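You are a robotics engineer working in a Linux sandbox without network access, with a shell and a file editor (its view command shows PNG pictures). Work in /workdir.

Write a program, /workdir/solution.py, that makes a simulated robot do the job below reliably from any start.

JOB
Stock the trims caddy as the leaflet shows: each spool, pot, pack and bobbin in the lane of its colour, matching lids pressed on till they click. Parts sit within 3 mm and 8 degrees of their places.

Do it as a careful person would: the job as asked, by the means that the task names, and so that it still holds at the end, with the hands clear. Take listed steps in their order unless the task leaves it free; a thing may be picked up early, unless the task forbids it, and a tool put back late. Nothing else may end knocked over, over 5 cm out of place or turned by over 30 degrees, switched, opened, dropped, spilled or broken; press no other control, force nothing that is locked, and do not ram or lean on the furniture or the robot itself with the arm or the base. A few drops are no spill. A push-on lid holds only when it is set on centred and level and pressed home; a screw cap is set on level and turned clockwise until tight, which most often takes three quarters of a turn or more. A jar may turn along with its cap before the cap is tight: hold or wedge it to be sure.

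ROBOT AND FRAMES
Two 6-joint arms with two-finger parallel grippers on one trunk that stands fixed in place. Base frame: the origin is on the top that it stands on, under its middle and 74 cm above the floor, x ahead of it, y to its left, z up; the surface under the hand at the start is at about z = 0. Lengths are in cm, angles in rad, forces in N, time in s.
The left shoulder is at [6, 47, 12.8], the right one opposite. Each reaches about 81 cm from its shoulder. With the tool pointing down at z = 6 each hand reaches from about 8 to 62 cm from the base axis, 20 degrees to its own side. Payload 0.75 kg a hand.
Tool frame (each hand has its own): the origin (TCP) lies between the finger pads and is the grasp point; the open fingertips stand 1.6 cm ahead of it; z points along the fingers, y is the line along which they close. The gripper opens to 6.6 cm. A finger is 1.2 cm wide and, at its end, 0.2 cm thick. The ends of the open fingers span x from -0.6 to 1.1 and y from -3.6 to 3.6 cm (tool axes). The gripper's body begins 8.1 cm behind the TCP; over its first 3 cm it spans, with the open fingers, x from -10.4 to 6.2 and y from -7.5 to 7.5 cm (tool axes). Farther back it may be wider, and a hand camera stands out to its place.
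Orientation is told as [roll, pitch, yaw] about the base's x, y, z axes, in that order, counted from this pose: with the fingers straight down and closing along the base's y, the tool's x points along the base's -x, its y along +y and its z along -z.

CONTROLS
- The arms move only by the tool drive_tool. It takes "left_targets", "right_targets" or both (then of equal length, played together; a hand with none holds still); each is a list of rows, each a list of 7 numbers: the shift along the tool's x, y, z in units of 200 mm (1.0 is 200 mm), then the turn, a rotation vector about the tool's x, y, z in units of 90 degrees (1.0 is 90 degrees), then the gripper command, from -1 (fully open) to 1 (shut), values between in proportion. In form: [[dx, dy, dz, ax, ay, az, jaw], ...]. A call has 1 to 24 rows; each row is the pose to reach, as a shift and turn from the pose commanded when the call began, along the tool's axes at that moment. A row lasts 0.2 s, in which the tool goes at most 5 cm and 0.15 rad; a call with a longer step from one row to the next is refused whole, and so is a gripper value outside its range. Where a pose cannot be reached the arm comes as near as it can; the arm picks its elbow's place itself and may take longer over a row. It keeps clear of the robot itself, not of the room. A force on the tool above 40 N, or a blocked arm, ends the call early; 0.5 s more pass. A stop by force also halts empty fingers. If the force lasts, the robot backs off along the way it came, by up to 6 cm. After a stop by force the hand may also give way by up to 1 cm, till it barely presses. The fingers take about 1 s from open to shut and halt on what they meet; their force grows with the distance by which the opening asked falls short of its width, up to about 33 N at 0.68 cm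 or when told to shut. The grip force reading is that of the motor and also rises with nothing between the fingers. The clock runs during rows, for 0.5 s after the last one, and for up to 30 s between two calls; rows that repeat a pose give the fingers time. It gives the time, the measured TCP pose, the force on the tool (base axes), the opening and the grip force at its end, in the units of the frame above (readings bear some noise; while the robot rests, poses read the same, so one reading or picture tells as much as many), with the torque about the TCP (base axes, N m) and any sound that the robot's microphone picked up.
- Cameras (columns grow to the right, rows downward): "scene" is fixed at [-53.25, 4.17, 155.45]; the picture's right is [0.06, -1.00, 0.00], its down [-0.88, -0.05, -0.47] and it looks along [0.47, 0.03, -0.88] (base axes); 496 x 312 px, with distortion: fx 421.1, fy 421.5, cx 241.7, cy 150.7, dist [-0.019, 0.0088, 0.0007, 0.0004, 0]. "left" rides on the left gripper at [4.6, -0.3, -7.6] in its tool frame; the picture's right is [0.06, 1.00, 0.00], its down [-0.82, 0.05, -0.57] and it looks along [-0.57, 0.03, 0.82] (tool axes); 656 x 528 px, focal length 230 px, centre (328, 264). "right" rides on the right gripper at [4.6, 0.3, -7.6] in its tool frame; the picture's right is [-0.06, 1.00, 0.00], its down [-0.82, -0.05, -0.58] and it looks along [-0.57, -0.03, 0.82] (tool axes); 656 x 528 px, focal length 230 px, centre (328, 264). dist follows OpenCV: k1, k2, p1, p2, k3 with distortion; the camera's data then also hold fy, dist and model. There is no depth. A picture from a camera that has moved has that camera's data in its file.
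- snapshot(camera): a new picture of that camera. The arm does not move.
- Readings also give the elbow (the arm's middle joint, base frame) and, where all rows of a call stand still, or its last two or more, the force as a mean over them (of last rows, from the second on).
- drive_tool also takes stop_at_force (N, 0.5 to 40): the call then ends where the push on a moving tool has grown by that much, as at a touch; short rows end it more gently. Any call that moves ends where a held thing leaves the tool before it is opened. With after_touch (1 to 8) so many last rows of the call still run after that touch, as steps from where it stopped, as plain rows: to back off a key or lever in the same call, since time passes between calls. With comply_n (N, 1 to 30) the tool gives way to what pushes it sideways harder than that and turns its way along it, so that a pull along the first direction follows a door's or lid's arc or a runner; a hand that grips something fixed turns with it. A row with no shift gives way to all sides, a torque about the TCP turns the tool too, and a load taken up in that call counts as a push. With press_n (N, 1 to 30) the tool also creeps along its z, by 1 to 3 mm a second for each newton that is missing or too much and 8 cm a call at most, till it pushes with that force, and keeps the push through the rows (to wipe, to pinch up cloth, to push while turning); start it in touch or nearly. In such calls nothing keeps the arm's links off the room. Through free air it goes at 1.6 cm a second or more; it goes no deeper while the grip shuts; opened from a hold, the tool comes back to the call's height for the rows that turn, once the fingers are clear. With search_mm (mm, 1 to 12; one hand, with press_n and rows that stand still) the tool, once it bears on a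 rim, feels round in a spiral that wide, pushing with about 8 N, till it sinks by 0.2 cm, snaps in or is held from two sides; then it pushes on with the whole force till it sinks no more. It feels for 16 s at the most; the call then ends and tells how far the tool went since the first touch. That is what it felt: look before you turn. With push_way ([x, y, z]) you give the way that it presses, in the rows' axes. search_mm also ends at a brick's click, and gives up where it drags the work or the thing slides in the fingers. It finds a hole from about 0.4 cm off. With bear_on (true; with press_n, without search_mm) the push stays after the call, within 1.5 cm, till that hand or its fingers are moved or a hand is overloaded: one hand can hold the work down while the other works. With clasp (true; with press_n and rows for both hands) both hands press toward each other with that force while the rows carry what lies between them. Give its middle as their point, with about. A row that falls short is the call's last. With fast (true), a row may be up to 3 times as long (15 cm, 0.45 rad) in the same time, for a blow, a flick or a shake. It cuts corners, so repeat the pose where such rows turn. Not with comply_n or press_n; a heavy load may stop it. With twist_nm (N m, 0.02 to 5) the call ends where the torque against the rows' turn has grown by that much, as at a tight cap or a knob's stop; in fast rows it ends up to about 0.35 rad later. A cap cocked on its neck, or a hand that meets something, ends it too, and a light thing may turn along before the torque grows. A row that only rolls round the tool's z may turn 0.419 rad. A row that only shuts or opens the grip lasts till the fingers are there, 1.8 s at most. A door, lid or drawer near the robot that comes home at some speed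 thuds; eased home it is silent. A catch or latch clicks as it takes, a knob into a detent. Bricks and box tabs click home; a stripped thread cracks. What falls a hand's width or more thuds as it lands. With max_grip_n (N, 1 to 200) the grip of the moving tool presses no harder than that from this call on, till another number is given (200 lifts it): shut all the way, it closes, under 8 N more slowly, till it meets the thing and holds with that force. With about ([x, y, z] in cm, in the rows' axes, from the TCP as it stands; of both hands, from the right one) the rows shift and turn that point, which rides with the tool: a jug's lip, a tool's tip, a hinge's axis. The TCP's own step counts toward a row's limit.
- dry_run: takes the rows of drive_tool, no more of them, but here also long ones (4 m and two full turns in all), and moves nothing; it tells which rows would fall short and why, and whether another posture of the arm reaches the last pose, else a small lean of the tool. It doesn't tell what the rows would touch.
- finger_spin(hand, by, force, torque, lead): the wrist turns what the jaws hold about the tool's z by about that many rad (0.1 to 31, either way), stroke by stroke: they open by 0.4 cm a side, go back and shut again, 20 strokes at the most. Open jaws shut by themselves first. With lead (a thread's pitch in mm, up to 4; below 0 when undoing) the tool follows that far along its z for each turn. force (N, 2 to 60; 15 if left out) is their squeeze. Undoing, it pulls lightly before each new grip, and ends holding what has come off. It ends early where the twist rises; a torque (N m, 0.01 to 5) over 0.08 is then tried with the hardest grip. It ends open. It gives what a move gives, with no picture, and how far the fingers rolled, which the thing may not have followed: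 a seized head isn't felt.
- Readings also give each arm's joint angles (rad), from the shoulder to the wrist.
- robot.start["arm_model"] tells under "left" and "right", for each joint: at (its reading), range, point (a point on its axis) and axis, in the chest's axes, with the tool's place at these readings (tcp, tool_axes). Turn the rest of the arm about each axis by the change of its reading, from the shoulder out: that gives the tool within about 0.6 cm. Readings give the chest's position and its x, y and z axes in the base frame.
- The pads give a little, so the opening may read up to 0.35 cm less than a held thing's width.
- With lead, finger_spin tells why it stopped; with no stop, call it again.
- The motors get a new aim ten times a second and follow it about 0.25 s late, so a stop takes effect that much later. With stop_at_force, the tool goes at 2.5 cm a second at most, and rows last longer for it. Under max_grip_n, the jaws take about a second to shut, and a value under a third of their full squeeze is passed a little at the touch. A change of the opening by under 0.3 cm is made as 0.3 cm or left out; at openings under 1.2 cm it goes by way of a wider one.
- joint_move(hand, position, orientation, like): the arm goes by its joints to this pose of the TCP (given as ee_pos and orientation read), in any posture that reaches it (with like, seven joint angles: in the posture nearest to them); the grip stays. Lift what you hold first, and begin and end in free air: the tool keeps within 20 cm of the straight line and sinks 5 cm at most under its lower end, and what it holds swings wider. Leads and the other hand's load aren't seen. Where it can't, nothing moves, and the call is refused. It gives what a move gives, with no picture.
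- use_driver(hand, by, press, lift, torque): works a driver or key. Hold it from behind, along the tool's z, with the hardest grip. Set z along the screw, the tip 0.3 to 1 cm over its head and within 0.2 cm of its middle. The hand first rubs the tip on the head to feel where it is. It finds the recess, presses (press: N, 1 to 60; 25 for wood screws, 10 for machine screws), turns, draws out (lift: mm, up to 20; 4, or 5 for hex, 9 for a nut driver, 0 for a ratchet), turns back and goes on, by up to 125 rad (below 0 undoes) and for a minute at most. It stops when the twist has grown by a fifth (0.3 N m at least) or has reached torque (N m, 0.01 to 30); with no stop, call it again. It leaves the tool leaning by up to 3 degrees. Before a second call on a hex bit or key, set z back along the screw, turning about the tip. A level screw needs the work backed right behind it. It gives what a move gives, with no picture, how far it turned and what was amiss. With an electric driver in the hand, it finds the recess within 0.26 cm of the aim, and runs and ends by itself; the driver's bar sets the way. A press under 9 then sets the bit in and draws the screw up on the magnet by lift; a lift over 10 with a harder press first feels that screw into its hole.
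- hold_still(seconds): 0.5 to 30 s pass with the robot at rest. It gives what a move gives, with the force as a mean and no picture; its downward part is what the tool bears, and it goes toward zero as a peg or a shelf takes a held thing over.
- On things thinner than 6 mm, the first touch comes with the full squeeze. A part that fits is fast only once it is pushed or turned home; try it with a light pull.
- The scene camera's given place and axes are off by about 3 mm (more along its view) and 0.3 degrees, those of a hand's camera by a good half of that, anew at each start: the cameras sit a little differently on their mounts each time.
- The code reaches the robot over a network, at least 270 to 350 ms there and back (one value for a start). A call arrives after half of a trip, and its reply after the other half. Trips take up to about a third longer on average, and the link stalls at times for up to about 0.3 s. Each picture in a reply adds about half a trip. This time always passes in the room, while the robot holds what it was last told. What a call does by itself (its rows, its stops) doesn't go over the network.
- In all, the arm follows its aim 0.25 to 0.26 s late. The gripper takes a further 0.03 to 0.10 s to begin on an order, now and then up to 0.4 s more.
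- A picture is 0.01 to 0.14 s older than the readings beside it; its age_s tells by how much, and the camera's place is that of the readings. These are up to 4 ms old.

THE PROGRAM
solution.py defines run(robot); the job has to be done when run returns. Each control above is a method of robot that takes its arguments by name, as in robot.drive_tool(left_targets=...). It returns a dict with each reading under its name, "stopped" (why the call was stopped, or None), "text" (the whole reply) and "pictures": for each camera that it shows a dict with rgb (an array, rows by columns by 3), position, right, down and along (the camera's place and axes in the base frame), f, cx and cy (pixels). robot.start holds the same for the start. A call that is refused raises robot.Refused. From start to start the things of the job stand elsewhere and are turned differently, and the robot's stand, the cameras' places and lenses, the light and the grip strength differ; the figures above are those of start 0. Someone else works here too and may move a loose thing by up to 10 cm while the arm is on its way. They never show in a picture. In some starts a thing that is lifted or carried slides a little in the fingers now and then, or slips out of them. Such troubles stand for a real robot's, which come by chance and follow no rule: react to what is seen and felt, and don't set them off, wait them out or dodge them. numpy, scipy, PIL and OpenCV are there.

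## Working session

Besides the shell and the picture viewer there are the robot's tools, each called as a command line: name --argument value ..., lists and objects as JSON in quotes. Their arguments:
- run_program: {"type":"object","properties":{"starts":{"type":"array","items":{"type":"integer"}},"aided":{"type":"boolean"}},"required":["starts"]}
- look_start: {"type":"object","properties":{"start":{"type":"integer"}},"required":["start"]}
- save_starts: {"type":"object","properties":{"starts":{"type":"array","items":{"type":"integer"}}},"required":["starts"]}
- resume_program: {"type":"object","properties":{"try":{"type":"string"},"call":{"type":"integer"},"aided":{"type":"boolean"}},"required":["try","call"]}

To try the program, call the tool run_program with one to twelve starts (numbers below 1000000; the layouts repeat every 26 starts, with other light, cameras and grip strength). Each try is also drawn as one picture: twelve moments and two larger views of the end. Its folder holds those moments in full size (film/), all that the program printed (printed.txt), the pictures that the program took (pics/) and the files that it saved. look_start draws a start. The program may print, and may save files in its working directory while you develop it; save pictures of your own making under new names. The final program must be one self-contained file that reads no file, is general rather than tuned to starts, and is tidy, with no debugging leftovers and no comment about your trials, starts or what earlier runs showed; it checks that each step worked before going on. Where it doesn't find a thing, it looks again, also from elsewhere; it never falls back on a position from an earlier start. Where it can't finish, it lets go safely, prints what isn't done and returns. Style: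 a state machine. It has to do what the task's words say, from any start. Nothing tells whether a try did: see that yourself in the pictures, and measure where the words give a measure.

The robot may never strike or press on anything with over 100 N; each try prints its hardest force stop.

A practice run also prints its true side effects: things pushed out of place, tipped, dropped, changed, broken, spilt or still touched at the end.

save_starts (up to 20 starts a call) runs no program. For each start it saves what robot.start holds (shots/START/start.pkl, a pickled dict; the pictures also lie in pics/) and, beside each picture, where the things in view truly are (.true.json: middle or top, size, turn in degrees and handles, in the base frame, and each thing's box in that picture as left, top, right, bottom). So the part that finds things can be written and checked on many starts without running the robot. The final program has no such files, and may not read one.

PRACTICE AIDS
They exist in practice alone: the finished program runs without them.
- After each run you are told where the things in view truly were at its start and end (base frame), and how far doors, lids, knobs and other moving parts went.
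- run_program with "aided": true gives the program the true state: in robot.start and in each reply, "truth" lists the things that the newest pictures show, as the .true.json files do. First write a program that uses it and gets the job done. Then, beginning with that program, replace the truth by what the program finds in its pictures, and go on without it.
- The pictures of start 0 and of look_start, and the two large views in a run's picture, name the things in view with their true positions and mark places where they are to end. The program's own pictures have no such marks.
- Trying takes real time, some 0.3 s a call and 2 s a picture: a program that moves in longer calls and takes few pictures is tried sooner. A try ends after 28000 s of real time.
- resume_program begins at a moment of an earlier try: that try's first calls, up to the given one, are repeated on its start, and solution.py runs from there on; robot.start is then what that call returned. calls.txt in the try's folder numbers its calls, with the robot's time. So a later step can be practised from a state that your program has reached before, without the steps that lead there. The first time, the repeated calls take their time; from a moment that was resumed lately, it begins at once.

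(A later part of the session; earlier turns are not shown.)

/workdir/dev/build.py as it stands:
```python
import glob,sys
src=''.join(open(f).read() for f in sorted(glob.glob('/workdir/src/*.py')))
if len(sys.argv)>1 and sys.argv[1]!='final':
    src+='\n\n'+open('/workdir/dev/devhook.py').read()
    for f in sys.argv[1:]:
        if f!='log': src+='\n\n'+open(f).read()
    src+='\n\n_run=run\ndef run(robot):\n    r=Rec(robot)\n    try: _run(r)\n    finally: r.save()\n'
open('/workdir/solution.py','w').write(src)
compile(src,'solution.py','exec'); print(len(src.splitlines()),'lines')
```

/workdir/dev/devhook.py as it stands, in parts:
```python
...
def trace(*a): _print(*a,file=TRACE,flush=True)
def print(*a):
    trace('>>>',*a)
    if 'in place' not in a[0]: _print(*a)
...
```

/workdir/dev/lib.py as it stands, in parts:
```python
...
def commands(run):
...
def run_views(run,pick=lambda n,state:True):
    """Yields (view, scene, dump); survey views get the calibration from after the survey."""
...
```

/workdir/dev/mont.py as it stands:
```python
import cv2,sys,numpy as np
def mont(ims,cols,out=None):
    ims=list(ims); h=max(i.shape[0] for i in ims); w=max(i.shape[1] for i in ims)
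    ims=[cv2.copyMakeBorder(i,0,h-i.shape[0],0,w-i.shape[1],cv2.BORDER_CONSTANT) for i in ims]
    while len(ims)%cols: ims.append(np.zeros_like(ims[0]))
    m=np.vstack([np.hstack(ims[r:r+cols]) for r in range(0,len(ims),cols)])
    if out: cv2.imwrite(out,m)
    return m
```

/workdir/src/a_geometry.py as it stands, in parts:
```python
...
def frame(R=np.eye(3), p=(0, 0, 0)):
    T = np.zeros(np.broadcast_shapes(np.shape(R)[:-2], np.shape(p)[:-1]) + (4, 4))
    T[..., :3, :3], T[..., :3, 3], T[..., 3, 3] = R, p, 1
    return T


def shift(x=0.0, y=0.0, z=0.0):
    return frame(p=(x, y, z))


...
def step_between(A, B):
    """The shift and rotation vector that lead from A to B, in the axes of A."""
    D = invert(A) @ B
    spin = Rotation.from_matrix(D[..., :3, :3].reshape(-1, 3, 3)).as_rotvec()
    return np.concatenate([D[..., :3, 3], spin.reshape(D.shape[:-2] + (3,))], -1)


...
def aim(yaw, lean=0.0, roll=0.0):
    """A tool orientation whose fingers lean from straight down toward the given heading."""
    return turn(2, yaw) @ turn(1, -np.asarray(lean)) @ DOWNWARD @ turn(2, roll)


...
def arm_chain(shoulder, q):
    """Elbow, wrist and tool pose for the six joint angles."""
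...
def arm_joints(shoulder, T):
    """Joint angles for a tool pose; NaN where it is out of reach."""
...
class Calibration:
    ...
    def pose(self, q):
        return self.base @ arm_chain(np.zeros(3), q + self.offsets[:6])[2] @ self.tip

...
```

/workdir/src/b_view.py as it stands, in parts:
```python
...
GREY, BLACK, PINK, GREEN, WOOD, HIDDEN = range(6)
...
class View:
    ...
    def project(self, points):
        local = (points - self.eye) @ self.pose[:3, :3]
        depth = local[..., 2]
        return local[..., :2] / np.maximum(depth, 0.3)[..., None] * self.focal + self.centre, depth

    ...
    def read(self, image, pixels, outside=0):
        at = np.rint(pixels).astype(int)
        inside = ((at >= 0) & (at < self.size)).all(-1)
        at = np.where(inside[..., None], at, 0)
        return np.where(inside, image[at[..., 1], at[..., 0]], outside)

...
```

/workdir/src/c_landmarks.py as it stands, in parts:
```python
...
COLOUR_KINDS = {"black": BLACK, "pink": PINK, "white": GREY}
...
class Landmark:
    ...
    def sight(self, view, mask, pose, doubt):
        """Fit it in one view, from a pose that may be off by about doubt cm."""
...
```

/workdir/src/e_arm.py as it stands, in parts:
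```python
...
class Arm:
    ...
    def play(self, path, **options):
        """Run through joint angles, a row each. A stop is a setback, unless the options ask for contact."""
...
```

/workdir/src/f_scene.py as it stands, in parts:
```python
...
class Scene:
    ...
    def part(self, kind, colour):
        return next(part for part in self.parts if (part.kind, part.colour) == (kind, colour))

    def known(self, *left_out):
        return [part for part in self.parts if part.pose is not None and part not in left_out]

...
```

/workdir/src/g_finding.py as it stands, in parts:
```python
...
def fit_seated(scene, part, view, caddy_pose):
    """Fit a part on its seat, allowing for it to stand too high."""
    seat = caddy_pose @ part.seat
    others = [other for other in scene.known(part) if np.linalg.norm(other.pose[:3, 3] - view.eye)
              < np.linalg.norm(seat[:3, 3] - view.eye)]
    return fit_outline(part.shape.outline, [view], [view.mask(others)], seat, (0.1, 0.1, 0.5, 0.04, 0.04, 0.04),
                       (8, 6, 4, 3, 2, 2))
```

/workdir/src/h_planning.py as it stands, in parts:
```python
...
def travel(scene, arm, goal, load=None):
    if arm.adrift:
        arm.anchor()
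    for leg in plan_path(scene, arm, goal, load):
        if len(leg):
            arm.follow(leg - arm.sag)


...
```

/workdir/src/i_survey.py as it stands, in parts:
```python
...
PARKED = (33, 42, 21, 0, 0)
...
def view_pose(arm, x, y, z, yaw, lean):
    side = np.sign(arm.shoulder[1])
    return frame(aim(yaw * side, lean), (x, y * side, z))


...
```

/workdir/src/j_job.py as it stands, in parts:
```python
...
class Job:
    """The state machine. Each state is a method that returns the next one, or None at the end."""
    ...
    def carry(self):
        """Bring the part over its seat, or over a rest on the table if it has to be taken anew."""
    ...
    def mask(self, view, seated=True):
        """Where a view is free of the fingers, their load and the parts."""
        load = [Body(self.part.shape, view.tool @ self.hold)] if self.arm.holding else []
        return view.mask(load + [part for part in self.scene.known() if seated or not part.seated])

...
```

View /workdir/v/a.png

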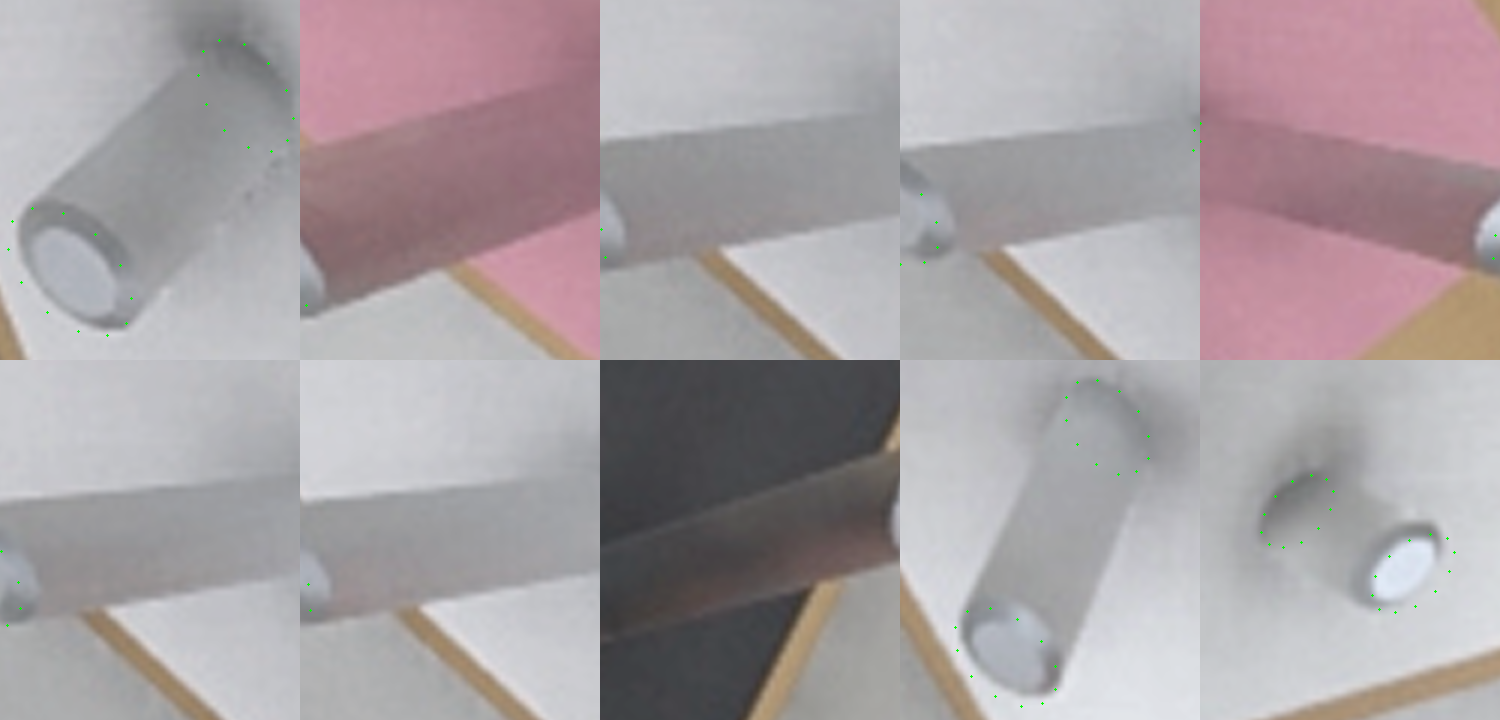

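```bash
cd /workdir; cat dev/plot.py; cat > dev/t_fric.py <<'E'
exec(open('/workdir/dev/lib.py').read())
run=sys.argv[1]; C=commands(run); lo,hi=int(sys.argv[2]),int(sys.argv[3])
for a,b in zip(C,C[1:]):
    if lo<=b['n']<=hi and a['side']==b['side']:
        rows=len(b['args'][b['side']+'_targets'])
        print(b['n'],'%2d'%rows,'dc',' '.join('%6.1f'%x for x in 1e3*(b['qc']-a['qc'])),'| dq',' '.join('%6.1f'%x for x in 1e3*(b['q']-a['q'])),'| tr',' '.join('%5.1f'%x for x in 1e3*(b['q']-b['qc'])))
E
python dev/t_fric.py 014_start2 81 102;python dev/t_fric.py 014_start2 200 218; python dev/t_fric.py 014_start2 540 565
```

```text
import cv2,numpy as np
COL=[(200,0,0),(0,0,220),(0,150,0),(0,160,220),(180,0,180),(0,0,0)]
def plot(series,w=600,h=200,title='',ylim=None):
    im=np.full((h,w,3),255,np.uint8); allv=np.concatenate([np.ravel(s) for s in series]); lo,hi=ylim or (allv.min(),allv.max())
    Y=lambda v:int(h-5-(v-lo)/(hi-lo+1e-9)*(h-10))
    cv2.line(im,(0,Y(0)),(w,Y(0)),(200,200,200))
    for s,c in zip(series,COL):
        pts=np.array([[int(30+i*(w-35)/max(1,len(s)-1)),Y(v)] for i,v in enumerate(s)]); cv2.polylines(im,[pts],False,c,1,cv2.LINE_AA)
        for p in pts: cv2.circle(im,tuple(p.tolist()),1,c,-1)
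    cv2.putText(im,f'{hi:.1f} {title}',(2,12),0,.45,(0,0,0)); cv2.putText(im,f'{lo:.1f}',(2,h-3),0,.45,(0,0,0)); cv2.rectangle(im,(0,0),(w-1,h-1),(150,150,150))
    return im
81  6 dc    6.4  -46.6  154.3   -1.0 -136.1    0.6 | dq    5.5   -7.5  127.8   -0.7 -120.8    5.4 | tr  -2.0  44.8  -9.3  -1.0  12.5   1.6
83  4 dc    1.6  -19.3   48.4   -3.3  -39.8   -9.7 | dq    0.2  -20.7   51.9   -0.7  -44.5  -12.5 | tr  -3.3  43.4  -5.8   1.7   7.8  -1.2
84  9 dc   -0.0   27.4   15.2   -0.2  -16.2   14.1 | dq    0.5   -2.6   27.4   -0.9  -27.2    9.6 | tr  -2.8  13.4   6.5   1.0  -3.2  -5.7
85  4 dc   -0.1    4.4    7.5   -0.4  -10.7   -0.3 | dq    0.4    1.9   -2.2   -0.8   -0.2    0.5 | tr  -2.3  10.8  -3.2   0.5   7.3  -4.8
86  6 dc    0.5    6.3   22.3    0.4  -27.1   -0.6 | dq    0.4    7.2   15.5    1.0  -24.3    1.3 | tr  -2.4  11.7 -10.1   1.1  10.0  -2.9
87  5 dc    0.0    3.4   16.9   -0.6  -16.1   -6.9 | dq    0.1   -7.9   15.9   -0.5  -14.4   -1.5 | tr  -2.3   0.4 -11.1   1.2  11.8   2.4
88  9 dc    0.5   -0.3 -155.6   -0.0  159.6   -1.6 | dq    0.4    2.5 -120.4   -0.4  136.8   -1.6 | tr  -2.5   3.2  24.1   0.8 -11.1   2.5
89  2 dc   -0.1  -28.4   52.0    0.4  -50.5    0.5 | dq    0.1   -0.1   38.4   -0.7  -42.5   -2.2 | tr  -2.2  31.5  10.6  -0.3  -3.1  -0.2
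91 10 dc   -6.6   30.6   15.3    7.2  -19.1    0.4 | dq   -1.5    9.9   14.0    4.0  -13.8    0.3 | tr   2.9  10.8   9.2  -3.5   2.1  -0.3
92  6 dc   -0.2  -29.0   19.4   -0.5  -23.8    0.3 | dq   -1.6    0.9   -3.4    2.8  -13.9   -2.9 | tr   1.5  40.7 -13.6  -0.3  12.0  -3.5
93  6 dc    5.2   -2.0   38.3   -5.8  -29.1    5.1 | dq    0.1   -3.5   55.9   -0.6  -43.0    1.1 | tr  -3.6  39.2   4.0   5.0  -1.8  -7.5
94  9 dc   -0.1   29.4    4.4   -0.7  -12.1    0.8 | dq    1.0   -2.7    7.3   -4.2  -11.0    1.7 | tr  -2.6   7.2   7.0   1.5  -0.7  -6.6
95  9 dc    0.7   -2.8 -151.9    1.5  150.2   -0.2 | dq    0.6    1.3 -147.5   -1.2  151.8    6.4 | tr  -2.7  11.4  11.4  -1.2   0.9   0.1
96  4 dc   -0.1  -29.0   80.7    5.4  -73.9   -8.0 | dq    1.4    1.0   52.2    3.1  -59.6    0.6 | tr  -1.2  41.3 -17.1  -3.6  15.2   8.7
98  6 dc   -4.6   -0.1   31.0   -6.7  -25.5   -1.9 | dq   -1.7   -3.4   48.4   -3.3  -36.7   -5.6 | tr   1.7  38.0   0.3  -0.1   4.0   5.0
99  9 dc    0.4   28.5    5.5    7.5  -12.0    9.2 | dq   -0.2    0.6   18.0    4.8  -15.0    6.1 | tr   1.1  10.2  12.8  -2.8   0.9   2.0
100  4 dc    0.5    2.8    6.8   -7.5  -16.0  -10.6 | dq    0.0    4.6   -9.1   -2.1   -8.3   -8.9 | tr   0.6  12.0  -3.1   2.6   8.5   3.6
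101  6 dc    0.4    3.8   27.4   -0.3  -25.7   11.2 | dq    0.1   -1.1   28.5   -1.4  -25.5    6.4 | tr   0.2   7.1  -2.1   1.5   8.7  -1.2
102  5 dc    0.3    5.5   10.9    6.5  -14.3   -8.8 | dq   -0.9   -2.9    6.6    1.3   -5.6   -5.9 | tr  -0.9  -1.3  -6.4  -3.7  17.5   1.7
200  6 dc    0.7   50.1   17.4   -1.7  -67.7  -11.9 | dq   -0.4   49.2   25.1   -0.3  -76.6   -8.1 | tr  -3.4   4.4   1.6   4.5   0.6   1.8
201  5 dc    0.6   28.9  -12.4   -1.9  -25.8    9.6 | dq    2.9   30.6   -1.8   -7.2  -24.2    8.8 | tr  -1.1   6.1  12.1  -0.7   2.2   1.0
202  7 dc   -5.4  -27.2    0.3    8.1   -1.1  -12.2 | dq   -1.6   -2.7   -1.4    5.9   -0.4   -6.7 | tr   2.7  30.6  10.4  -2.9   2.9   6.5
203  8 dc   -0.3   26.7   12.8   -7.7   -0.1    0.2 | dq   -2.3    2.3    5.6   -3.1   -0.7   -3.8 | tr   0.8   6.2   3.1   1.7   2.2   2.6
204  9 dc    5.5  -26.7  -15.4    0.5   -0.3    7.9 | dq    4.1   -2.0   -5.2   -6.2   -1.1   12.2 | tr  -0.6  30.9  13.4  -5.0   1.5   6.8
205  9 dc   -6.2   26.4   13.8    5.8    7.4  -13.4 | dq   -3.4   -1.1    5.7   10.4    3.3  -19.5 | tr   2.1   3.4   5.2  -0.4  -2.6   0.8
206  1 dc    0.0    0.0    0.0    0.0    0.0    0.0 | dq   -0.4    0.1    1.0    0.6   -1.2   -2.7 | tr   1.8   3.5   6.2   0.2  -3.8  -2.0
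207  8 dc    0.4  -69.9  -42.9    1.1   74.3   -1.3 | dq   -0.5  -41.6  -35.6   -0.7   79.6    4.0 | tr   0.9  31.8  13.4  -1.6   1.4   3.4
208  5 dc    0.5  -43.0  -48.7    1.1   91.1   -1.6 | dq    0.2  -41.1  -51.8   -0.0   91.0   -5.4 | tr   0.6  33.7  10.3  -2.7   1.3  -0.4
210 21 dc  924.0  800.5 -1445.5    7.7  674.1  -38.6 | dq  923.6  736.4 -1363.3   10.7  633.0  -35.6 | tr   0.1 -30.4  92.6   0.3 -39.8   2.6
212  9 dc    0.8  -31.7  224.1   -7.6 -181.2   -2.9 | dq   -0.2    8.7  133.3   -6.9 -132.7   -3.0 | tr  -0.9  10.0   1.8   0.9   8.7   2.5
214  4 dc    1.5  -61.7  117.2   -0.2  -74.3   10.2 | dq    0.5  -27.7  115.5   -0.3  -77.7    5.2 | tr  -1.9  44.1   0.1   0.8   5.3  -2.5
215  4 dc    0.2  -20.8   24.0    0.1  -18.6   -9.7 | dq    0.1  -22.4   27.1    0.1  -19.9   -5.1 | tr  -2.0  42.5   3.2   0.9   4.0   2.1
216  4 dc   -0.1    0.3   18.1   -0.1  -20.1    9.7 | dq    0.3   -1.5   10.7   -0.5  -15.1    1.0 | tr  -1.7  40.7  -4.2   0.5   9.0  -6.6
217 11 dc   -0.1   28.0   26.0    0.3  -26.4    0.7 | dq    0.6   -2.0   53.1    1.3  -51.2    2.5 | tr  -1.0  10.7  22.9   1.5 -15.8  -4.8
218  2 dc   -0.1    6.5  -15.2   -3.7    4.6   -0.4 | dq    0.6    1.9  -12.6    0.1   12.7   -0.0 | tr  -0.3   6.1  25.5   5.4  -7.7  -4.5
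540  6 dc  231.1    0.0  -32.9  -18.1  153.5  141.0 | dq  230.2    2.7  -32.1  -20.2  155.9  141.5 | tr  -1.9  15.0  14.6   0.3  -3.2  -2.8
542  5 dc    0.0   45.1   85.4   -0.5 -118.7    5.3 | dq   -0.1   32.5   75.7    0.7 -115.3    0.4 | tr  -2.0   2.3   4.9   1.5   0.3  -7.6
544  5 dc   -0.4   15.6   41.6   -1.2  -68.8    1.6 | dq   -0.8   17.6   39.8    0.6  -67.3    7.4 | tr  -2.3   4.3   3.1   3.3   1.7  -1.8
545  5 dc    0.4   13.4   21.9    0.1  -39.2  -10.3 | dq    0.9   17.0   21.2   -2.8  -40.3  -10.1 | tr  -1.8   7.9   2.3   0.5   0.6  -1.5
546  7 dc   -0.5  -29.6    0.8    6.0    7.8   12.1 | dq    0.7   -8.7    6.0    2.1    3.0   16.7 | tr  -0.6  28.8   7.6  -3.4  -4.3   3.1
547  6 dc   -3.8   28.2  -16.1   -6.7   -8.2  -15.1 | dq   -1.3    6.1  -13.9   -0.3    2.5  -15.2 | tr   1.9   6.7   9.7   2.9   6.5   3.0
548  5 dc    0.1  -27.7   19.0   -0.1   -2.5   11.3 | dq   -0.4   -0.9    5.8   -0.1   -4.8    6.7 | tr   1.3  33.5  -3.5   2.9   4.2  -1.6
549  2 dc    0.5   -0.4    2.0   -0.0    0.3   -9.2 | dq   -0.5   -5.1    9.2   -3.5   -5.9   -2.9 | tr   0.3  28.8   3.7  -0.6  -2.1   4.7
550  1 dc    0.0    0.0    0.0    0.0    0.0    0.0 | dq    0.6    0.6   -1.7    1.6    4.9   -7.2 | tr   0.9  29.4   2.0   1.0   2.8  -2.5
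551  6 dc   -0.0  -32.7  -53.8    0.1   78.7   -0.2 | dq    0.3  -28.6  -44.3   -1.1   76.1    0.8 | tr   1.2  33.4  11.4  -0.2   0.2  -1.4
552  4 dc   -0.0  -30.2  -59.2    0.1   89.9   -0.4 | dq   -0.1  -31.8  -58.8    0.8   90.6   -2.7 | tr   1.1  31.9  11.8   0.5   0.9  -3.7
554  2 dc    1.5   -3.2  -38.7    1.9   57.7    0.4 | dq    0.2  -10.6  -26.4    3.1   45.8    0.3 | tr  -0.2  24.4  24.2   1.7 -10.9  -3.8
555  8 dc -294.0  380.4 -646.4   -3.6  251.2 -197.1 | dq -292.3  361.9 -648.7   -3.9  256.8 -194.4 | tr   1.5   5.9  21.9   1.4  -5.3  -1.1
557  5 dc   -2.5    4.7   52.8    7.2  -51.3   -3.5 | dq   -1.8    8.8   29.6    5.4  -40.9   -0.7 | tr   2.2  10.0  -1.2  -0.4   5.1   1.7
559  4 dc    0.4  -27.7   30.3   -9.4  -27.0    0.7 | dq   -0.9   -1.0   36.1   -3.5  -30.5   -1.1 | tr   0.9  36.7   4.6   5.5   1.6  -0.1
560  4 dc    5.0    0.3   17.3   -0.5  -19.0   -0.1 | dq    0.7   -2.3   10.5   -1.2  -15.4    0.1 | tr  -3.4  34.2  -2.3   4.8   5.2   0.2
561 10 dc    0.6   27.4   23.2    0.3  -22.6   -0.2 | dq    0.7    5.0   26.5   -1.8  -24.6    0.4 | tr  -3.4  11.8   0.9   2.6   3.1   0.8
562  4 dc   -0.0   -0.4   20.1    5.8  -22.5   -0.6 | dq    0.6   -3.4    8.8   -1.2  -12.5    1.1 | tr  -2.8   8.8 -10.4  -4.4  13.1   2.4
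563  8 dc   -0.6   20.0   21.0    1.4  -21.4    0.4 | dq   -1.6   -9.0   17.4    3.7  -32.2   -1.0 | tr  -3.9 -20.2 -13.9  -2.1   2.3   1.0
564  8 dc    1.0    8.4 -166.8   -0.3  174.7   -1.1 | dq    1.7   43.3 -147.0    2.2  174.4   -0.9 | tr  -3.1  14.7   5.9   0.4   2.0   1.2
565  4 dc   -4.1  -56.0   70.1   -5.9  -70.6   -0.0 | dq    1.8  -29.0   58.4   -4.0  -65.0    1.4 | tr   2.8  41.7  -5.8   2.2   7.6   2.7
```

```bash
cd /workdir; cat > dev/x4.py <<'E'
def _x(self):
    globals()['JOB']=self
    sc=self.scene; a=sc.arms[0]
    travel(sc,sc.arms[1],view_pose(sc.arms[1],*PARKED))
    travel(sc,a,frame(aim(1.3),(18,6,22)))
    def show(tag,c0,q0):
        trace(tag,'dc',' '.join('%6.1f'%x for x in 1e3*(a.command-c0)),'| dq',' '.join('%6.1f'%x for x in 1e3*(a.q-q0)),'| tr',' '.join('%5.1f'%x for x in 1e3*(a.q-a.command)),'| j',(1e3*(np.delete(REC.last['right_joint angles'],2)-a.q)).round())
    def down(dz,rows,tag,extra=0):
        c0,q0=a.command,a.q; T=arm_chain(a.shoulder,c0)[2]
        path=[arm_joints(a.shoulder,shift(z=-dz*(k+1)/rows)@T) for k in range(rows)]
        a.play(path+path[-1:]*extra); show(tag,c0,q0)
    def jog(j,d,rows,tag):
        c0,q0=a.command,a.q; a.play([c0+np.eye(6)[j]*d*(k+1)/rows for k in range(rows)]); show(tag,c0,q0)
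    for k in range(6): down(.3,1,'A')
    for k in range(4): down(.65,4,'B'); down(0,1,'b')
    for k in range(3): down(.65,12,'C'); down(0,1,'c')
    down(-3,5,'U'); down(0,1,'u')
    for k in range(2): down(1.5,2,'D'); down(0,1,'d')
    for k in range(3):
        jog(1,-.028,4,'S'); down(0,1,'s'); jog(1,.028,4,'S'); down(0,1,'s')
    for k in range(8): jog(2,-.006,1,'E')
    for k in range(8): jog(2,.006,1,'E')
    for k in range(8): jog(1,-.007,1,'H')
    for k in range(8): jog(1,.007,1,'H')
Job.run=_x
E
python dev/build.py log dev/x4.py
```

```text
2009 lines
```

run_program --starts '[2]' --aided true

```text
start 2: the program crashed; ended at 6 s after 3 calls; force stops 0; side effects: none; picture: runs/015_start2/film.png
truly, at the start (base frame, cm): trims caddy middle [27.4, 1.6, 2.9], turned -80.0 degrees; black trims spool middle [43.2, 32.5, 3.7], turned -158.0 degrees; black ring pot middle [47.7, -34.2, 2.5], turned -56.0 degrees; black hook tape pack middle [37.3, 35.8, 2.9], turned -72.0 degrees; black plastic bobbin middle [13.8, -27.6, 0.5], turned 54.0 degrees; pink trims spool middle [38.7, 19.7, 3.7], turned -78.0 degrees; pink ring pot middle [44.0, -20.8, 2.5], turned 90.0 degrees; pink hook tape pack middle [24.3, 26.6, 2.9], turned 67.0 degrees; pink plastic bobbin middle [27.3, -17.7, 1.3], turned -133.0 degrees; white trims spool middle [47.8, 22.7, 3.7], turned 35.0 degrees; white ring pot middle [29.7, -23.1, 2.5], turned 9.0 degrees; white hook tape pack middle [27.6, 37.8, 2.9], turned -121.0 degrees; black pot lid middle [35.5, -28.0, 1.3], turned 90.0 degrees; pink pot lid middle [32.0, -35.2, 1.3], turned -162.0 degrees; white pot lid middle [38.1, -17.5, 1.3], turned -79.0 degrees; pot board middle [35.5, -28.0, 0.4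], turned -90.0 degrees
truly, at the end (base frame, cm): trims caddy middle [27.4, 1.6, 2.9], turned -80.0 degrees; black trims spool middle [43.2, 32.5, 3.7], turned -158.0 degrees; black ring pot middle [47.7, -34.2, 2.5], turned -56.0 degrees; black hook tape pack middle [37.3, 35.8, 2.9], turned -72.0 degrees; black plastic bobbin middle [13.8, -27.6, 0.5], turned 54.0 degrees; pink trims spool middle [38.7, 19.7, 3.7], turned -78.0 degrees; pink ring pot middle [44.0, -20.8, 2.5], turned 90.0 degrees; pink hook tape pack middle [24.3, 26.6, 2.9], turned 67.0 degrees; pink plastic bobbin middle [27.3, -17.7, 1.3], turned -133.0 degrees; white trims spool middle [47.8, 22.7, 3.7], turned 35.0 degrees; white ring pot middle [29.7, -23.1, 2.5], turned 9.0 degrees; white hook tape pack middle [27.6, 37.8, 2.9], turned -121.0 degrees; black pot lid middle [35.5, -28.0, 1.3], turned 90.0 degrees; pink pot lid middle [32.0, -35.2, 1.3], turned -162.0 degrees; white pot lid middle [38.1, -17.5, 1.3], turned -79.0 degrees; pink sleep shorts middle [33.9, 56.0, 3.2], its own corners (two of the hem, then the upper outer ends) [[37.9, 60.8, 0.1], [26.9, 58.9, 0.1], [25.2, 61.1, 2.5], [38.2, 65.1, 0.5]], the middle of its top edge [25.4, 56.8, 4.5], 19% lying open
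Traceback (most recent call last):
  File "solution.py", line 2008, in run
    try: _run(r)
         ~~~~^^^
  File "solution.py", line 1906, in run
    Job(robot).run()
    ~~~~~~~~~~~~~~^^
  File "solution.py", line 1982, in _x
    travel(sc,a,frame(aim(1.3),(18,6,22)))
    ~~~~~~^^^^^^^^^^^^^^^^^^^^^^^^^^^^^^^^
  File "solution.py", line 1462, in travel
    for leg in plan_path(scene, arm, goal, load):
               ~~~~~~~~~^^^^^^^^^^^^^^^^^^^^^^^^
  File "solution.py", line 1431, in plan_path
    raise Setback("a pose is out of reach")
<run_path>.Setback: a pose is out of reach
```

```bash
cd /workdir; cat runs/015_start2/trace.txt
```

```text
(no output)
```

```bash
cd /workdir; sed -i 's/frame(aim(1.3),(18,6,22))/frame(aim(1.3),(20,3,19))/' dev/x4.py; python dev/build.py log dev/x4.py
```

```text
2009 lines
```

run_program --starts '[2]' --aided true

```text
start 2: the program ran to its end; ended at 95 s after 74 calls; force stops 0; side effects: none; picture: runs/016_start2/film.png
truly, at the start (base frame, cm): trims caddy middle [27.4, 1.6, 2.9], turned -80.0 degrees; black trims spool middle [43.2, 32.5, 3.7], turned -158.0 degrees; black ring pot middle [47.7, -34.2, 2.5], turned -56.0 degrees; black hook tape pack middle [37.3, 35.8, 2.9], turned -72.0 degrees; black plastic bobbin middle [13.8, -27.6, 0.5], turned 54.0 degrees; pink trims spool middle [38.7, 19.7, 3.7], turned -78.0 degrees; pink ring pot middle [44.0, -20.8, 2.5], turned 90.0 degrees; pink hook tape pack middle [24.3, 26.6, 2.9], turned 67.0 degrees; pink plastic bobbin middle [27.3, -17.7, 1.3], turned -133.0 degrees; white trims spool middle [47.8, 22.7, 3.7], turned 35.0 degrees; white ring pot middle [29.7, -23.1, 2.5], turned 9.0 degrees; white hook tape pack middle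 [27.6, 37.8, 2.9], turned -121.0 degrees; black pot lid middle [35.5, -28.0, 1.3], turned 90.0 degrees; pink pot lid middle [32.0, -35.2, 1.3], turned -162.0 degrees; white pot lid middle [38.1, -17.5, 1.3], turned -79.0 degrees; pot board middle [35.5, -28.0, 0.4], turned -90.0 degrees
truly, at the end (base frame, cm): trims caddy middle [27.4, 1.6, 2.9], turned -80.0 degrees; black trims spool middle [43.2, 32.5, 3.7], turned -158.0 degrees; black ring pot middle [47.7, -34.2, 2.5], turned -56.0 degrees; black hook tape pack middle [37.3, 35.8, 2.9], turned -72.0 degrees; black plastic bobbin middle [13.8, -27.6, 0.5], turned 54.0 degrees; pink trims spool middle [38.7, 19.7, 3.7], turned -78.0 degrees; pink ring pot middle [44.0, -20.8, 2.5], turned 90.0 degrees; pink hook tape pack middle [24.3, 26.6, 2.9], turned 67.0 degrees; pink plastic bobbin middle [27.3, -17.7, 1.3], turned -133.0 degrees; white trims spool middle [47.8, 22.7, 3.7], turned 35.0 degrees; white ring pot middle [29.7, -23.1, 2.5], turned 9.0 degrees; white hook tape pack middle [27.6, 37.8, 2.9], turned -121.0 degrees; black pot lid middle [35.5, -28.0, 1.3], turned 90.0 degrees; white pot lid middle [38.1, -17.5, 1.3], turned -79.0 degrees; pink sleep shorts middle [33.9, 56.0, 3.2], its own corners (two of the hem, then the upper outer ends) [[37.9, 60.8, 0.1], [26.9, 58.9, 0.1], [25.2, 61.1, 2.5], [38.2, 65.1, 0.5]], the middle of its top edge [25.4, 56.8, 4.5], 19% lying open; spool board middle [35.5, 29.5, 0.4], turned -90.0 degrees
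```

```bash
cd /workdir; cat runs/016_start2/trace.txt
```

```text
A dc    0.0   -3.1   15.6   -0.0  -12.5    0.0 | dq    0.3    0.5    1.8   -0.0   -7.3    0.2 | tr  -4.4   5.3   6.6   2.0   0.1   4.0 | j [-0. -0. -1. -0.  0.  0.]
A dc    0.0   -2.8   15.1   -0.0  -12.2    0.0 | dq    0.1   -0.2   14.2   -0.0  -10.0   -1.9 | tr  -4.3   7.9   5.8   2.0   2.3   2.0 | j [-1. -0. -1. -0.  2.  0.]
A dc    0.0   -2.5   14.6   -0.0  -12.0    0.0 | dq    1.2    1.7    5.7    0.0   -7.5    0.1 | tr  -3.1  12.2  -3.1   2.0   6.9   2.2 | j [ 0. -2.  2. -0. -1.  0.]
A dc    0.0   -2.3   14.1   -0.0  -11.8    0.0 | dq    0.3   -1.3   10.3    0.0  -11.0    0.2 | tr  -2.9  13.2  -6.9   2.0   7.7   2.4 | j [ 0. -0. -1. -0.  1. -0.]
A dc    0.0   -2.1   13.7   -0.0  -11.6   -0.0 | dq   -0.0   -0.5   20.3   -0.0  -14.9   -0.1 | tr  -2.9  14.8  -0.2   2.0   4.4   2.4 | j [ 0. -0. -2. -0.  2. -0.]
A dc    0.0   -1.8   13.3   -0.0  -11.4    0.0 | dq   -0.2    0.6    9.6   -0.0  -10.2   -0.2 | tr  -3.0  17.3  -3.9   2.0   5.6   2.2 | j [ 0. -1. -2. -0.  2.  0.]
B dc    0.0   -3.3   27.4   -0.0  -24.2    0.0 | dq    0.1    0.0   27.8   -0.0  -23.8    0.1 | tr  -2.9  20.6  -3.6   2.0   6.0   2.3 | j [ 0. -1. -2. -0.  2. -0.]
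b dc    0.0   -0.0    0.0   -0.0   -0.0    0.0 | dq    0.0   -0.1    0.8   -0.0   -0.7   -0.0 | tr  -2.9  20.5  -2.8   2.0   5.3   2.3 | j [ 0. -1. -0. -0.  0. -0.]
B dc    0.0   -2.4   25.8    0.0  -23.5    0.0 | dq    0.4   -1.2   28.4   -1.0  -24.3    0.2 | tr  -2.6  21.7  -0.2   1.0   4.5   2.5 | j [-0.  1. -3.  1.  2. -0.]
b dc    0.0   -0.0    0.0   -0.0   -0.0    0.0 | dq    0.0   -0.0    0.4   -0.0   -0.3   -0.0 | tr  -2.6  21.7   0.2   1.0   4.1   2.5 | j [-0.  1. -3.  1.  2. -0.]
B dc    0.0   -1.6   24.4   -0.0  -22.8    0.0 | dq   -0.5    1.0   16.0    1.0  -19.9   -0.4 | tr  -3.0  24.2  -8.3   2.0   7.1   2.1 | j [ 0. -0. -1.  0.  1.  0.]
b dc    0.0    0.0    0.0   -0.0    0.0   -0.0 | dq   -0.1   -0.5    1.2   -0.0   -0.7   -0.1 | tr  -3.1  23.7  -7.1   2.0   6.4   2.0 | j [ 0.  0. -0.  0.  2.  0.]
B dc    0.0   -0.8   23.1   -0.0  -22.3   -0.0 | dq    0.4   -0.7   32.0    0.0  -26.3    0.3 | tr  -2.7  23.8   1.8   2.0   2.4   2.4 | j [-0.  1. -1. -0.  2. -0.]
b dc    0.0   -0.0    0.0   -0.0    0.0   -0.0 | dq   -0.1    0.5   -0.5   -0.0    1.0   -0.0 | tr  -2.7  24.3   1.3   2.0   3.4   2.3 | j [-0.  0. -1. -0.  1. -0.]
C dc    0.0   -0.1   21.9   -0.0  -21.8    0.0 | dq   -0.2   -2.1   24.3   -0.0  -23.2   -0.3 | tr  -2.9  22.4   3.7   2.0   1.9   2.1 | j [ 0.  1. -4.  0.  3.  0.]
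c dc    0.0    0.0    0.0   -0.0    0.0    0.0 | dq    0.2   -0.1    0.2    0.0   -0.1    0.2 | tr  -2.7  22.2   4.0   2.0   1.8   2.2 | j [-0.  2. -2. -0.  3. -0.]
C dc    0.0    0.5   20.8   -0.0  -21.3    0.0 | dq    0.7   -0.2   16.3   -1.0  -18.1    0.7 | tr  -2.1  21.5  -0.5   1.0   5.0   2.9 | j [-1.  2. -2.  1.  2. -1.]
c dc    0.0    0.0    0.0   -0.0   -0.0    0.0 | dq   -0.2    1.3   -2.2    1.0    2.9   -0.3 | tr  -2.3  22.8  -2.7   2.0   7.9   2.6 | j [-0.  0.  1. -0. -1. -0.]
C dc    0.0    1.1   19.7   -0.0  -20.9    0.0 | dq    0.6   -1.4   23.4   -2.0  -26.0    0.7 | tr  -1.7  20.3   0.9   0.0   2.8   3.3 | j [-1.  2. -2. -0.  2. -1.]
c dc    0.0    0.0    0.0   -0.0    0.0    0.0 | dq    0.1   -0.5    1.2    0.0   -0.7    0.1 | tr  -1.6  19.8   2.2   0.0   2.0   3.4 | j [-1.  2. -3. -0.  3. -1.]
U dc    0.0    0.1 -100.3   -0.0  100.2    0.0 | dq    0.2   -0.1  -80.9   -0.0   92.1   -1.8 | tr  -1.3  19.5  21.5  -0.0  -6.0   1.7 | j [ 1.  0. -1.  0.  2.  1.]
u dc    0.0   -0.0    0.0    0.0   -0.0   -0.0 | dq    0.1    1.0   -3.0    0.0    2.0    0.1 | tr  -1.2  20.5  18.5  -0.0  -4.0   1.8 | j [ 0. -1.  1.  0.  0.  0.]
D dc    0.0   -1.8   53.2    0.0  -51.4   -0.0 | dq    0.0   -0.9   37.3    0.0  -45.5    0.0 | tr  -1.2  21.4   2.6  -0.0   1.9   1.8 | j [ 0.  0. -1.  0.  2.  0.]
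d dc    0.0    0.0   -0.0   -0.0    0.0   -0.0 | dq    0.1   -1.0    3.4    0.0   -2.4    0.1 | tr  -1.1  20.5   6.0  -0.0  -0.5   1.9 | j [ 0.  1. -2.  0.  3.  0.]
D dc    0.0    1.7   47.1   -0.0  -48.8    0.0 | dq   -0.2    0.7   30.4    0.0  -36.1    1.8 | tr  -1.3  19.5 -10.8   0.0  12.3   3.7 | j [ 1.  1. -0. -0. -0. -1.]
d dc    0.0    0.0    0.0   -0.0    0.0    0.0 | dq    0.0    0.4    3.7    0.0   -4.1   -0.0 | tr  -1.3  19.9  -7.0   0.0   8.2   3.7 | j [ 1.  0. -1. -0.  1. -1.]
S dc    0.0  -28.0    0.0    0.0    0.0    0.0 | dq    0.2   -7.2    2.8   -0.0   -2.6   -1.8 | tr  -1.1  40.7  -4.3  -0.0   5.6   1.9 | j [0. 0. 0. 0. 2. 0.]
s dc    0.0    0.0    0.0   -0.0   -0.0   -0.0 | dq    0.1   -0.6    0.7    0.0   -0.1    0.1 | tr  -1.0  40.1  -3.6  -0.0   5.5   2.0 | j [ 0.  1. -0.  0.  2.  0.]
S dc    0.0   28.0    0.0    0.0    0.0    0.0 | dq   -1.1   -0.4   12.8    2.0   -5.4    0.8 | tr  -2.1  11.7   9.2   2.0   0.1   2.8 | j [ 1. -1.  1. -0.  0. -1.]
s dc    0.0    0.0    0.0   -0.0    0.0    0.0 | dq    0.1    0.4   -0.7    0.0    0.3    0.1 | tr  -2.1  12.1   8.5   2.0   0.4   2.8 | j [ 1.  1. -0. -0. -0. -1.]
S dc    0.0  -28.0    0.0    0.0    0.0    0.0 | dq    0.4    0.3   -3.6   -2.0    5.2   -1.5 | tr  -1.6  40.5   4.9  -0.0   5.6   1.4 | j [ 1. -1.  1.  0. -0.  1.]
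s dc    0.0    0.0   -0.0    0.0    0.0   -0.0 | dq    0.4   -1.5    0.9   -1.0   -1.4    0.5 | tr  -1.2  39.0   5.8  -1.0   4.2   1.9 | j [ 0.  0.  0. -1.  1.  0.]
S dc    0.0   28.0    0.0    0.0    0.0    0.0 | dq   -0.2   -1.1    4.8    0.9   -8.7   -5.2 | tr  -1.4   9.9  10.6  -0.1  -4.5  -3.4 | j [ 1. -1. -0.  0.  1. -1.]
s dc    0.0    0.0   -0.0    0.0    0.0    0.0 | dq   -0.0    0.8   -1.4    0.0    3.6    2.0 | tr  -1.4  10.7   9.2  -0.1  -0.9  -1.4 | j [ 1.  0.  1.  0.  1. -1.]
S dc    0.0  -28.0    0.0    0.0    0.0    0.0 | dq    0.5   -0.8   -0.3   -1.0    3.1    0.5 | tr  -0.9  38.0   8.8  -1.1   2.2  -0.8 | j [ 0.  1. -1. -1.  1. -2.]
s dc    0.0    0.0    0.0    0.0   -0.0   -0.0 | dq    0.0   -1.5    1.2    0.0   -1.7    0.1 | tr  -0.8  36.5  10.0  -1.1   0.4  -0.8 | j [ 0.  1. -2. -1.  3. -2.]
S dc    0.0   28.0    0.0    0.0    0.0    0.0 | dq    0.1    0.6   -2.0    1.0   -0.5    0.1 | tr  -0.7   9.1   8.0  -0.1  -0.1  -0.7 | j [-0. -0.  0.  0.  0. -2.]
s dc    0.0    0.0   -0.0   -0.0    0.0    0.0 | dq    0.1    0.4   -0.7    0.0    0.3    0.1 | tr  -0.7   9.5   7.2  -0.0   0.2  -0.7 | j [-0. -0.  1.  0.  0. -2.]
E dc    0.0    0.0   -6.0    0.0    0.0    0.0 | dq    0.1    0.9   -1.2    0.0    0.3    0.1 | tr  -0.6  10.4  12.0  -0.0   0.5  -0.6 | j [-0. -1.  0.  0. -0. -2.]
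E dc    0.0    0.0   -6.0    0.0    0.0    0.0 | dq   -0.3   -1.0   -3.7   -0.0   -0.3   -1.3 | tr  -0.9   9.4  14.4  -0.0   0.2  -1.9 | j [ 0.  2. -1.  0.  2. -1.]
E dc    0.0    0.0   -6.0    0.0    0.0    0.0 | dq    0.0    0.1   -6.6    0.0    1.5    1.0 | tr  -0.9   9.6  13.7  -0.0   1.7  -0.9 | j [ 0.  2. -2.  0.  2. -2.]
E dc    0.0    0.0   -6.0    0.0    0.0    0.0 | dq    0.1    3.8  -15.6    0.0    6.8    0.1 | tr  -0.8  13.3   4.2  -0.0   8.5  -0.8 | j [ 0. -0. -0.  0.  1. -2.]
E dc    0.0    0.0   -6.0    0.0    0.0    0.0 | dq   -0.0   -0.3    0.6    0.0   -4.2   -1.0 | tr  -0.9  13.0  10.7   0.0   4.3  -1.9 | j [ 0.  0. -1. -0.  1. -1.]
E dc    0.0    0.0   -6.0    0.0    0.0    0.0 | dq   -0.1    0.9   -5.5    2.0    1.7   -0.2 | tr  -1.0  13.9  11.2   2.0   5.9  -2.1 | j [ 0. -1.  1. -0. -1. -1.]
E dc    0.0    0.0   -6.0    0.0    0.0    0.0 | dq    0.2   -1.0   -1.0   -2.0   -5.1    1.3 | tr  -0.7  13.0  16.2   0.0   0.8  -0.7 | j [-0.  0. -1. -0.  1. -2.]
E dc    0.0    0.0   -6.0    0.0    0.0    0.0 | dq   -0.3    1.5  -14.5    0.0    3.0   -0.3 | tr  -1.0  14.5   7.7   0.1   3.9  -1.0 | j [ 0. -1.  1. -0. -1. -2.]
E dc    0.0    0.0    6.0    0.0    0.0    0.0 | dq    0.5   -0.6    4.4    0.0   -7.8   -0.5 | tr  -0.5  13.9   6.1   0.1  -4.0  -1.5 | j [-0.  1.  0. -0.  0. -1.]
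E dc    0.0    0.0    6.0    0.0    0.0    0.0 | dq   -0.1   -0.4    1.7    0.0   -1.3   -0.1 | tr  -0.6  13.5   1.8   0.1  -5.3  -1.6 | j [-0.  2. -2. -0.  1. -1.]
E dc    0.0    0.0    6.0    0.0    0.0    0.0 | dq    0.3   -0.2    9.8   -0.0    2.4    0.3 | tr  -0.3  13.3   5.6   0.0  -2.9  -1.3 | j [-0.  2. -1. -0.  1. -1.]
E dc    0.0    0.0    6.0    0.0    0.0    0.0 | dq   -0.1    0.7    2.1   -0.0   -0.8    0.9 | tr  -0.5  14.0   1.7   0.0  -3.7  -0.5 | j [-0.  1. -2. -0.  2. -2.]
E dc    0.0    0.0    6.0    0.0    0.0    0.0 | dq   -0.2    0.1   13.8   -0.0   -1.9   -0.2 | tr  -0.6  14.1   9.5   0.0  -5.6  -0.6 | j [-0.  1.  1.  0.  1. -2.]
E dc    0.0    0.0    6.0    0.0    0.0    0.0 | dq    0.1   -0.5    1.9   -0.0    0.6    0.1 | tr  -0.5  13.6   5.4  -0.0  -5.0  -0.5 | j [-0.  2. -1.  0.  1. -2.]
E dc    0.0    0.0    6.0    0.0    0.0    0.0 | dq   -0.4    0.1   12.9   -0.0   -3.0   -0.4 | tr  -0.9  13.7  12.4  -0.0  -8.0  -0.9 | j [ 0.  1. -2.  0.  3. -2.]
E dc    0.0    0.0    6.0    0.0    0.0    0.0 | dq    0.1   -0.3   -0.1    2.0    5.4   -0.0 | tr  -0.8  13.3   6.3   2.0  -2.6  -0.9 | j [ 0.  2. -2. -2.  3. -2.]
H dc    0.0   -7.0    0.0    0.0    0.0    0.0 | dq    0.8    0.4   -0.6   -2.0    2.2    0.9 | tr  -0.1  20.7   5.7  -0.0  -0.4  -0.0 | j [-1.  1. -2.  0.  1. -3.]
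H dc    0.0   -7.0    0.0    0.0    0.0    0.0 | dq   -0.3    0.9   -4.3   -0.0    2.4   -0.3 | tr  -0.4  28.7   1.3  -0.0   2.0  -0.4 | j [-0.  0.  2.  0.  0. -2.]
H dc    0.0   -7.0    0.0    0.0    0.0    0.0 | dq   -0.2   -0.4   -0.0   -0.0    0.4   -0.2 | tr  -0.6  35.3   1.3  -0.1   2.4  -0.6 | j [-0. -1.  2.  0. -0. -2.]
H dc    0.0   -7.0    0.0    0.0    0.0    0.0 | dq    0.6   -3.9    2.1    0.0   -2.2    0.6 | tr  -0.0  38.4   3.4  -0.0   0.2  -0.0 | j [-1.  1. -0.  0.  2. -3.]
H dc    0.0   -7.0    0.0    0.0    0.0    0.0 | dq   -0.3   -4.3   -1.9   -1.0    1.2   -0.3 | tr  -0.3  41.1   1.4  -1.0   1.4  -0.3 | j [-0. -0.  2. -1.  1. -0.]
H dc    0.0   -7.0    0.0    0.0    0.0    0.0 | dq    0.3  -13.3    5.6   -1.0   -3.3   -1.6 | tr  -0.0  34.8   7.1  -2.0  -1.9  -1.9 | j [-1. -1.  1. -0.  0.  1.]
H dc    0.0   -7.0    0.0    0.0    0.0    0.0 | dq    0.1   -4.1    3.7   -0.0    4.4    0.1 | tr   0.1  37.7  10.8  -2.0   2.5  -1.8 | j [-1. -1.  0.  0. -0.  1.]
H dc    0.0   -7.0    0.0    0.0    0.0    0.0 | dq   -0.1   -8.2    1.1    0.0   -1.9   -0.1 | tr  -0.1  36.5  11.9  -2.0   0.5  -2.0 | j [ 1.  1. -2. -0.  2.  1.]
H dc    0.0    7.0    0.0    0.0    0.0    0.0 | dq   -0.1   -1.3    0.6   -0.0   -1.3    1.9 | tr  -0.2  28.2  12.5  -2.0  -0.7  -0.1 | j [-1.  1. -2. -0.  3. -1.]
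H dc    0.0    7.0    0.0    0.0    0.0    0.0 | dq    0.0    0.9   -2.6    0.0   -1.3    0.0 | tr  -0.2  22.2   9.9  -2.0  -2.1  -0.1 | j [-1. -0.  0. -0.  0. -1.]
H dc    0.0    7.0    0.0    0.0    0.0    0.0 | dq   -0.5    0.3   -0.8    2.0    0.6   -0.6 | tr  -0.7  15.5   9.0   0.0  -1.5  -0.7 | j [-0. -0.  1. -0. -0. -0.]
H dc    0.0    7.0    0.0    0.0    0.0    0.0 | dq   -0.2   -0.2    2.0    0.0   -1.8   -0.2 | tr  -1.0   8.3  11.1   0.0  -3.3  -1.0 | j [ 0. -0.  0. -0.  2. -2.]
H dc    0.0    7.0    0.0    0.0    0.0    0.0 | dq    0.2    1.5    0.1    0.0   -3.6    0.2 | tr  -0.8   2.7  11.2   0.0  -7.0  -0.8 | j [-0. -1. -0. -0.  2. -2.]
H dc    0.0    7.0    0.0    0.0    0.0    0.0 | dq    0.5   12.2    1.3   -1.1    5.5    0.5 | tr  -0.3   7.9  12.5  -1.0  -1.4  -0.3 | j [-0.  0. -1.  1.  2. -3.]
H dc    0.0    7.0    0.0    0.0    0.0    0.0 | dq   -0.3    5.6    0.0    1.0   -0.6   -0.4 | tr  -0.6   6.5  12.5  -0.0  -2.1  -0.6 | j [-0.  2. -1.  0.  2. -2.]
H dc    0.0    7.0    0.0    0.0    0.0    0.0 | dq   -0.3    3.3   -0.4   -0.0   -0.9   -0.3 | tr  -0.9   2.8  12.2  -0.0  -3.0  -0.9 | j [ 0.  1. -2.  0.  1. -2.]
```

```bash
cd /workdir; cat > dev/t_seat.py <<'E'
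exec(open('/workdir/dev/lib.py').read())
import collections
S=collections.defaultdict(list)
for run in sys.argv[1:]:
  for v,sc,d in run_views(run,lambda n,s:s in('release','inspect','seek','approach')):
    m=v.mask(v.load+sc.known()); f=sc.caddy.sight(v,m,sc.caddy.pose,.25)
    if f.support<.45 or f.count<100: continue
    for p in sc.parts:
        there=p.seated or (p is v.part and d['state']=='release')
        if p.kind=='pot' and sc.part('lid',p.colour).seated: continue
        if p.kind=='lid' and not sc.part('pot',p.colour).seated: continue
        if d['state']=='seek' and p.pose is None: continue
        fit=fit_seated(sc,p,v,f.pose)
        if fit.count<30 or np.linalg.norm(fit.pose[:3,3]-v.eye)>30: continue
        e=step_between(f.pose@p.seat,fit.pose)
        others=[o for o in sc.known(p) if np.linalg.norm(o.pose[:3,3]-v.eye)<np.linalg.norm(fit.pose[:3,3]-v.eye)]
        F=p.shape.facets; seat=f.pose@p.seat; X=carry(seat,F[:,:3]*.9); ok=(((v.eye-X)*(F[:,3:6]@seat[:3,:3].T)).sum(1)>0)&(X[:,2]>3.6 if p.kind!='bobbin' else True)
        k=v.read(np.where(v.mask(others)>0,v.kinds,HIDDEN),v.project(X[ok])[0],HIDDEN); k=k[k!=HIDDEN]
        S[p.kind,there].append([fit.support,*(e[:3]*10),np.linalg.norm(e[3:])*57,np.mean(k==WOOD) if len(k) else 0,np.mean(k==COLOUR_KINDS[p.colour]) if len(k) else 0])
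for k in sorted(S):
    A=np.array(S[k]); print(k,len(A))
    for q in(2,50,98): print('   ',np.percentile(A,q,axis=0))
    ok=(A[:,0]>.45)&(np.linalg.norm(A[:,1:4],axis=1)<3)&(A[:,4]<7); print('    pass',ok.mean().round(2),'wood',np.sort(A[ok,5])[[0,-1]] if ok.any() else '')
E
time python dev/t_seat.py 014_start2 014_start13
```

```text
('bobbin', False) 7
    [ 0.1  -0.14 -0.05  0.14  0.08  0.    0.96]
    [ 0.15 -0.03  0.08  2.8   0.36  0.    1.  ]
    [0.29 0.23 0.3  3.62 0.82 0.   1.  ]
    pass 0.0 wood 
('bobbin', True) 76
    [ 0.43 -0.62 -0.58 -1.81  0.09  0.    0.88]
    [ 0.69 -0.08 -0.07 -0.46  0.45  0.    0.96]
    [0.83 0.35 0.57 0.98 1.37 0.   1.  ]
    pass 0.97 wood [0. 0.]
('lid', False) 10
    [ 0.24 -1.   -1.06 -1.8   0.25  0.    0.68]
    [ 0.4  -0.25  0.33  0.55  0.54  0.    0.89]
    [0.51 0.35 2.54 2.37 1.62 0.07 1.  ]
    pass 0.1 wood [0. 0.]
('lid', True) 80
    [ 0.42 -0.78 -1.08 -1.93  0.14  0.    0.85]
    [ 0.58 -0.22 -0.19  0.49  0.66  0.    1.  ]
    [0.73 0.26 0.69 1.76 2.31 0.01 1.  ]
    pass 0.95 wood [0.   0.01]
('pack', False) 72
    [ 0.26 -1.47 -1.25 -8.58  0.59  0.    0.12]
    [ 0.45 -0.03 -0.11  1.25  3.05  0.33  0.57]
    [0.87 1.51 1.96 6.44 7.1  0.56 1.  ]
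    pass 0.26 wood [0.   0.66]
('pack', True) 41
    [ 0.46 -1.16 -1.95 -4.1   0.31  0.    0.76]
    [ 0.72  0.27  0.   -0.73  1.42  0.    1.  ]
    [0.89 2.36 1.21 6.23 4.44 0.   1.  ]
    pass 0.85 wood [0. 0.]
('pot', False) 20
    [ 0.19 -1.3  -0.79 -5.73  0.29  0.    0.11]
    [ 0.27 -0.17 -0.04 -0.95  1.17  0.31  0.69]
    [0.39 0.22 0.56 3.76 4.69 0.66 1.  ]
    pass 0.0 wood 
('pot', True) 26
    [ 0.32 -1.03 -1.03 -1.72  0.16  0.    0.66]
    [ 0.54 -0.19  0.02 -0.06  1.25  0.    0.97]
    [ 0.73  1.37  0.92 11.94  3.41  0.05  1.  ]
    pass 0.62 wood [0.   0.05]
('spool', False) 77
    [ 0.02 -0.68 -0.71 -4.24  0.04  0.    0.14]
    [ 0.07 -0.03 -0.02 -0.12  0.46  0.05  0.67]
    [0.21 0.55 0.48 3.8  2.82 0.15 1.  ]
    pass 0.0 wood 
('spool', True) 35
    [ 0.61 -0.57 -0.96 -2.03  0.09  0.    0.93]
    [ 0.77 -0.11 -0.07 -0.58  0.44  0.    1.  ]
    [0.89 0.81 0.69 0.89 1.7  0.03 1.  ]
    pass 1.0 wood [0.   0.05]
real	0m9.964s
user	0m9.585s
sys	0m0.560s
```

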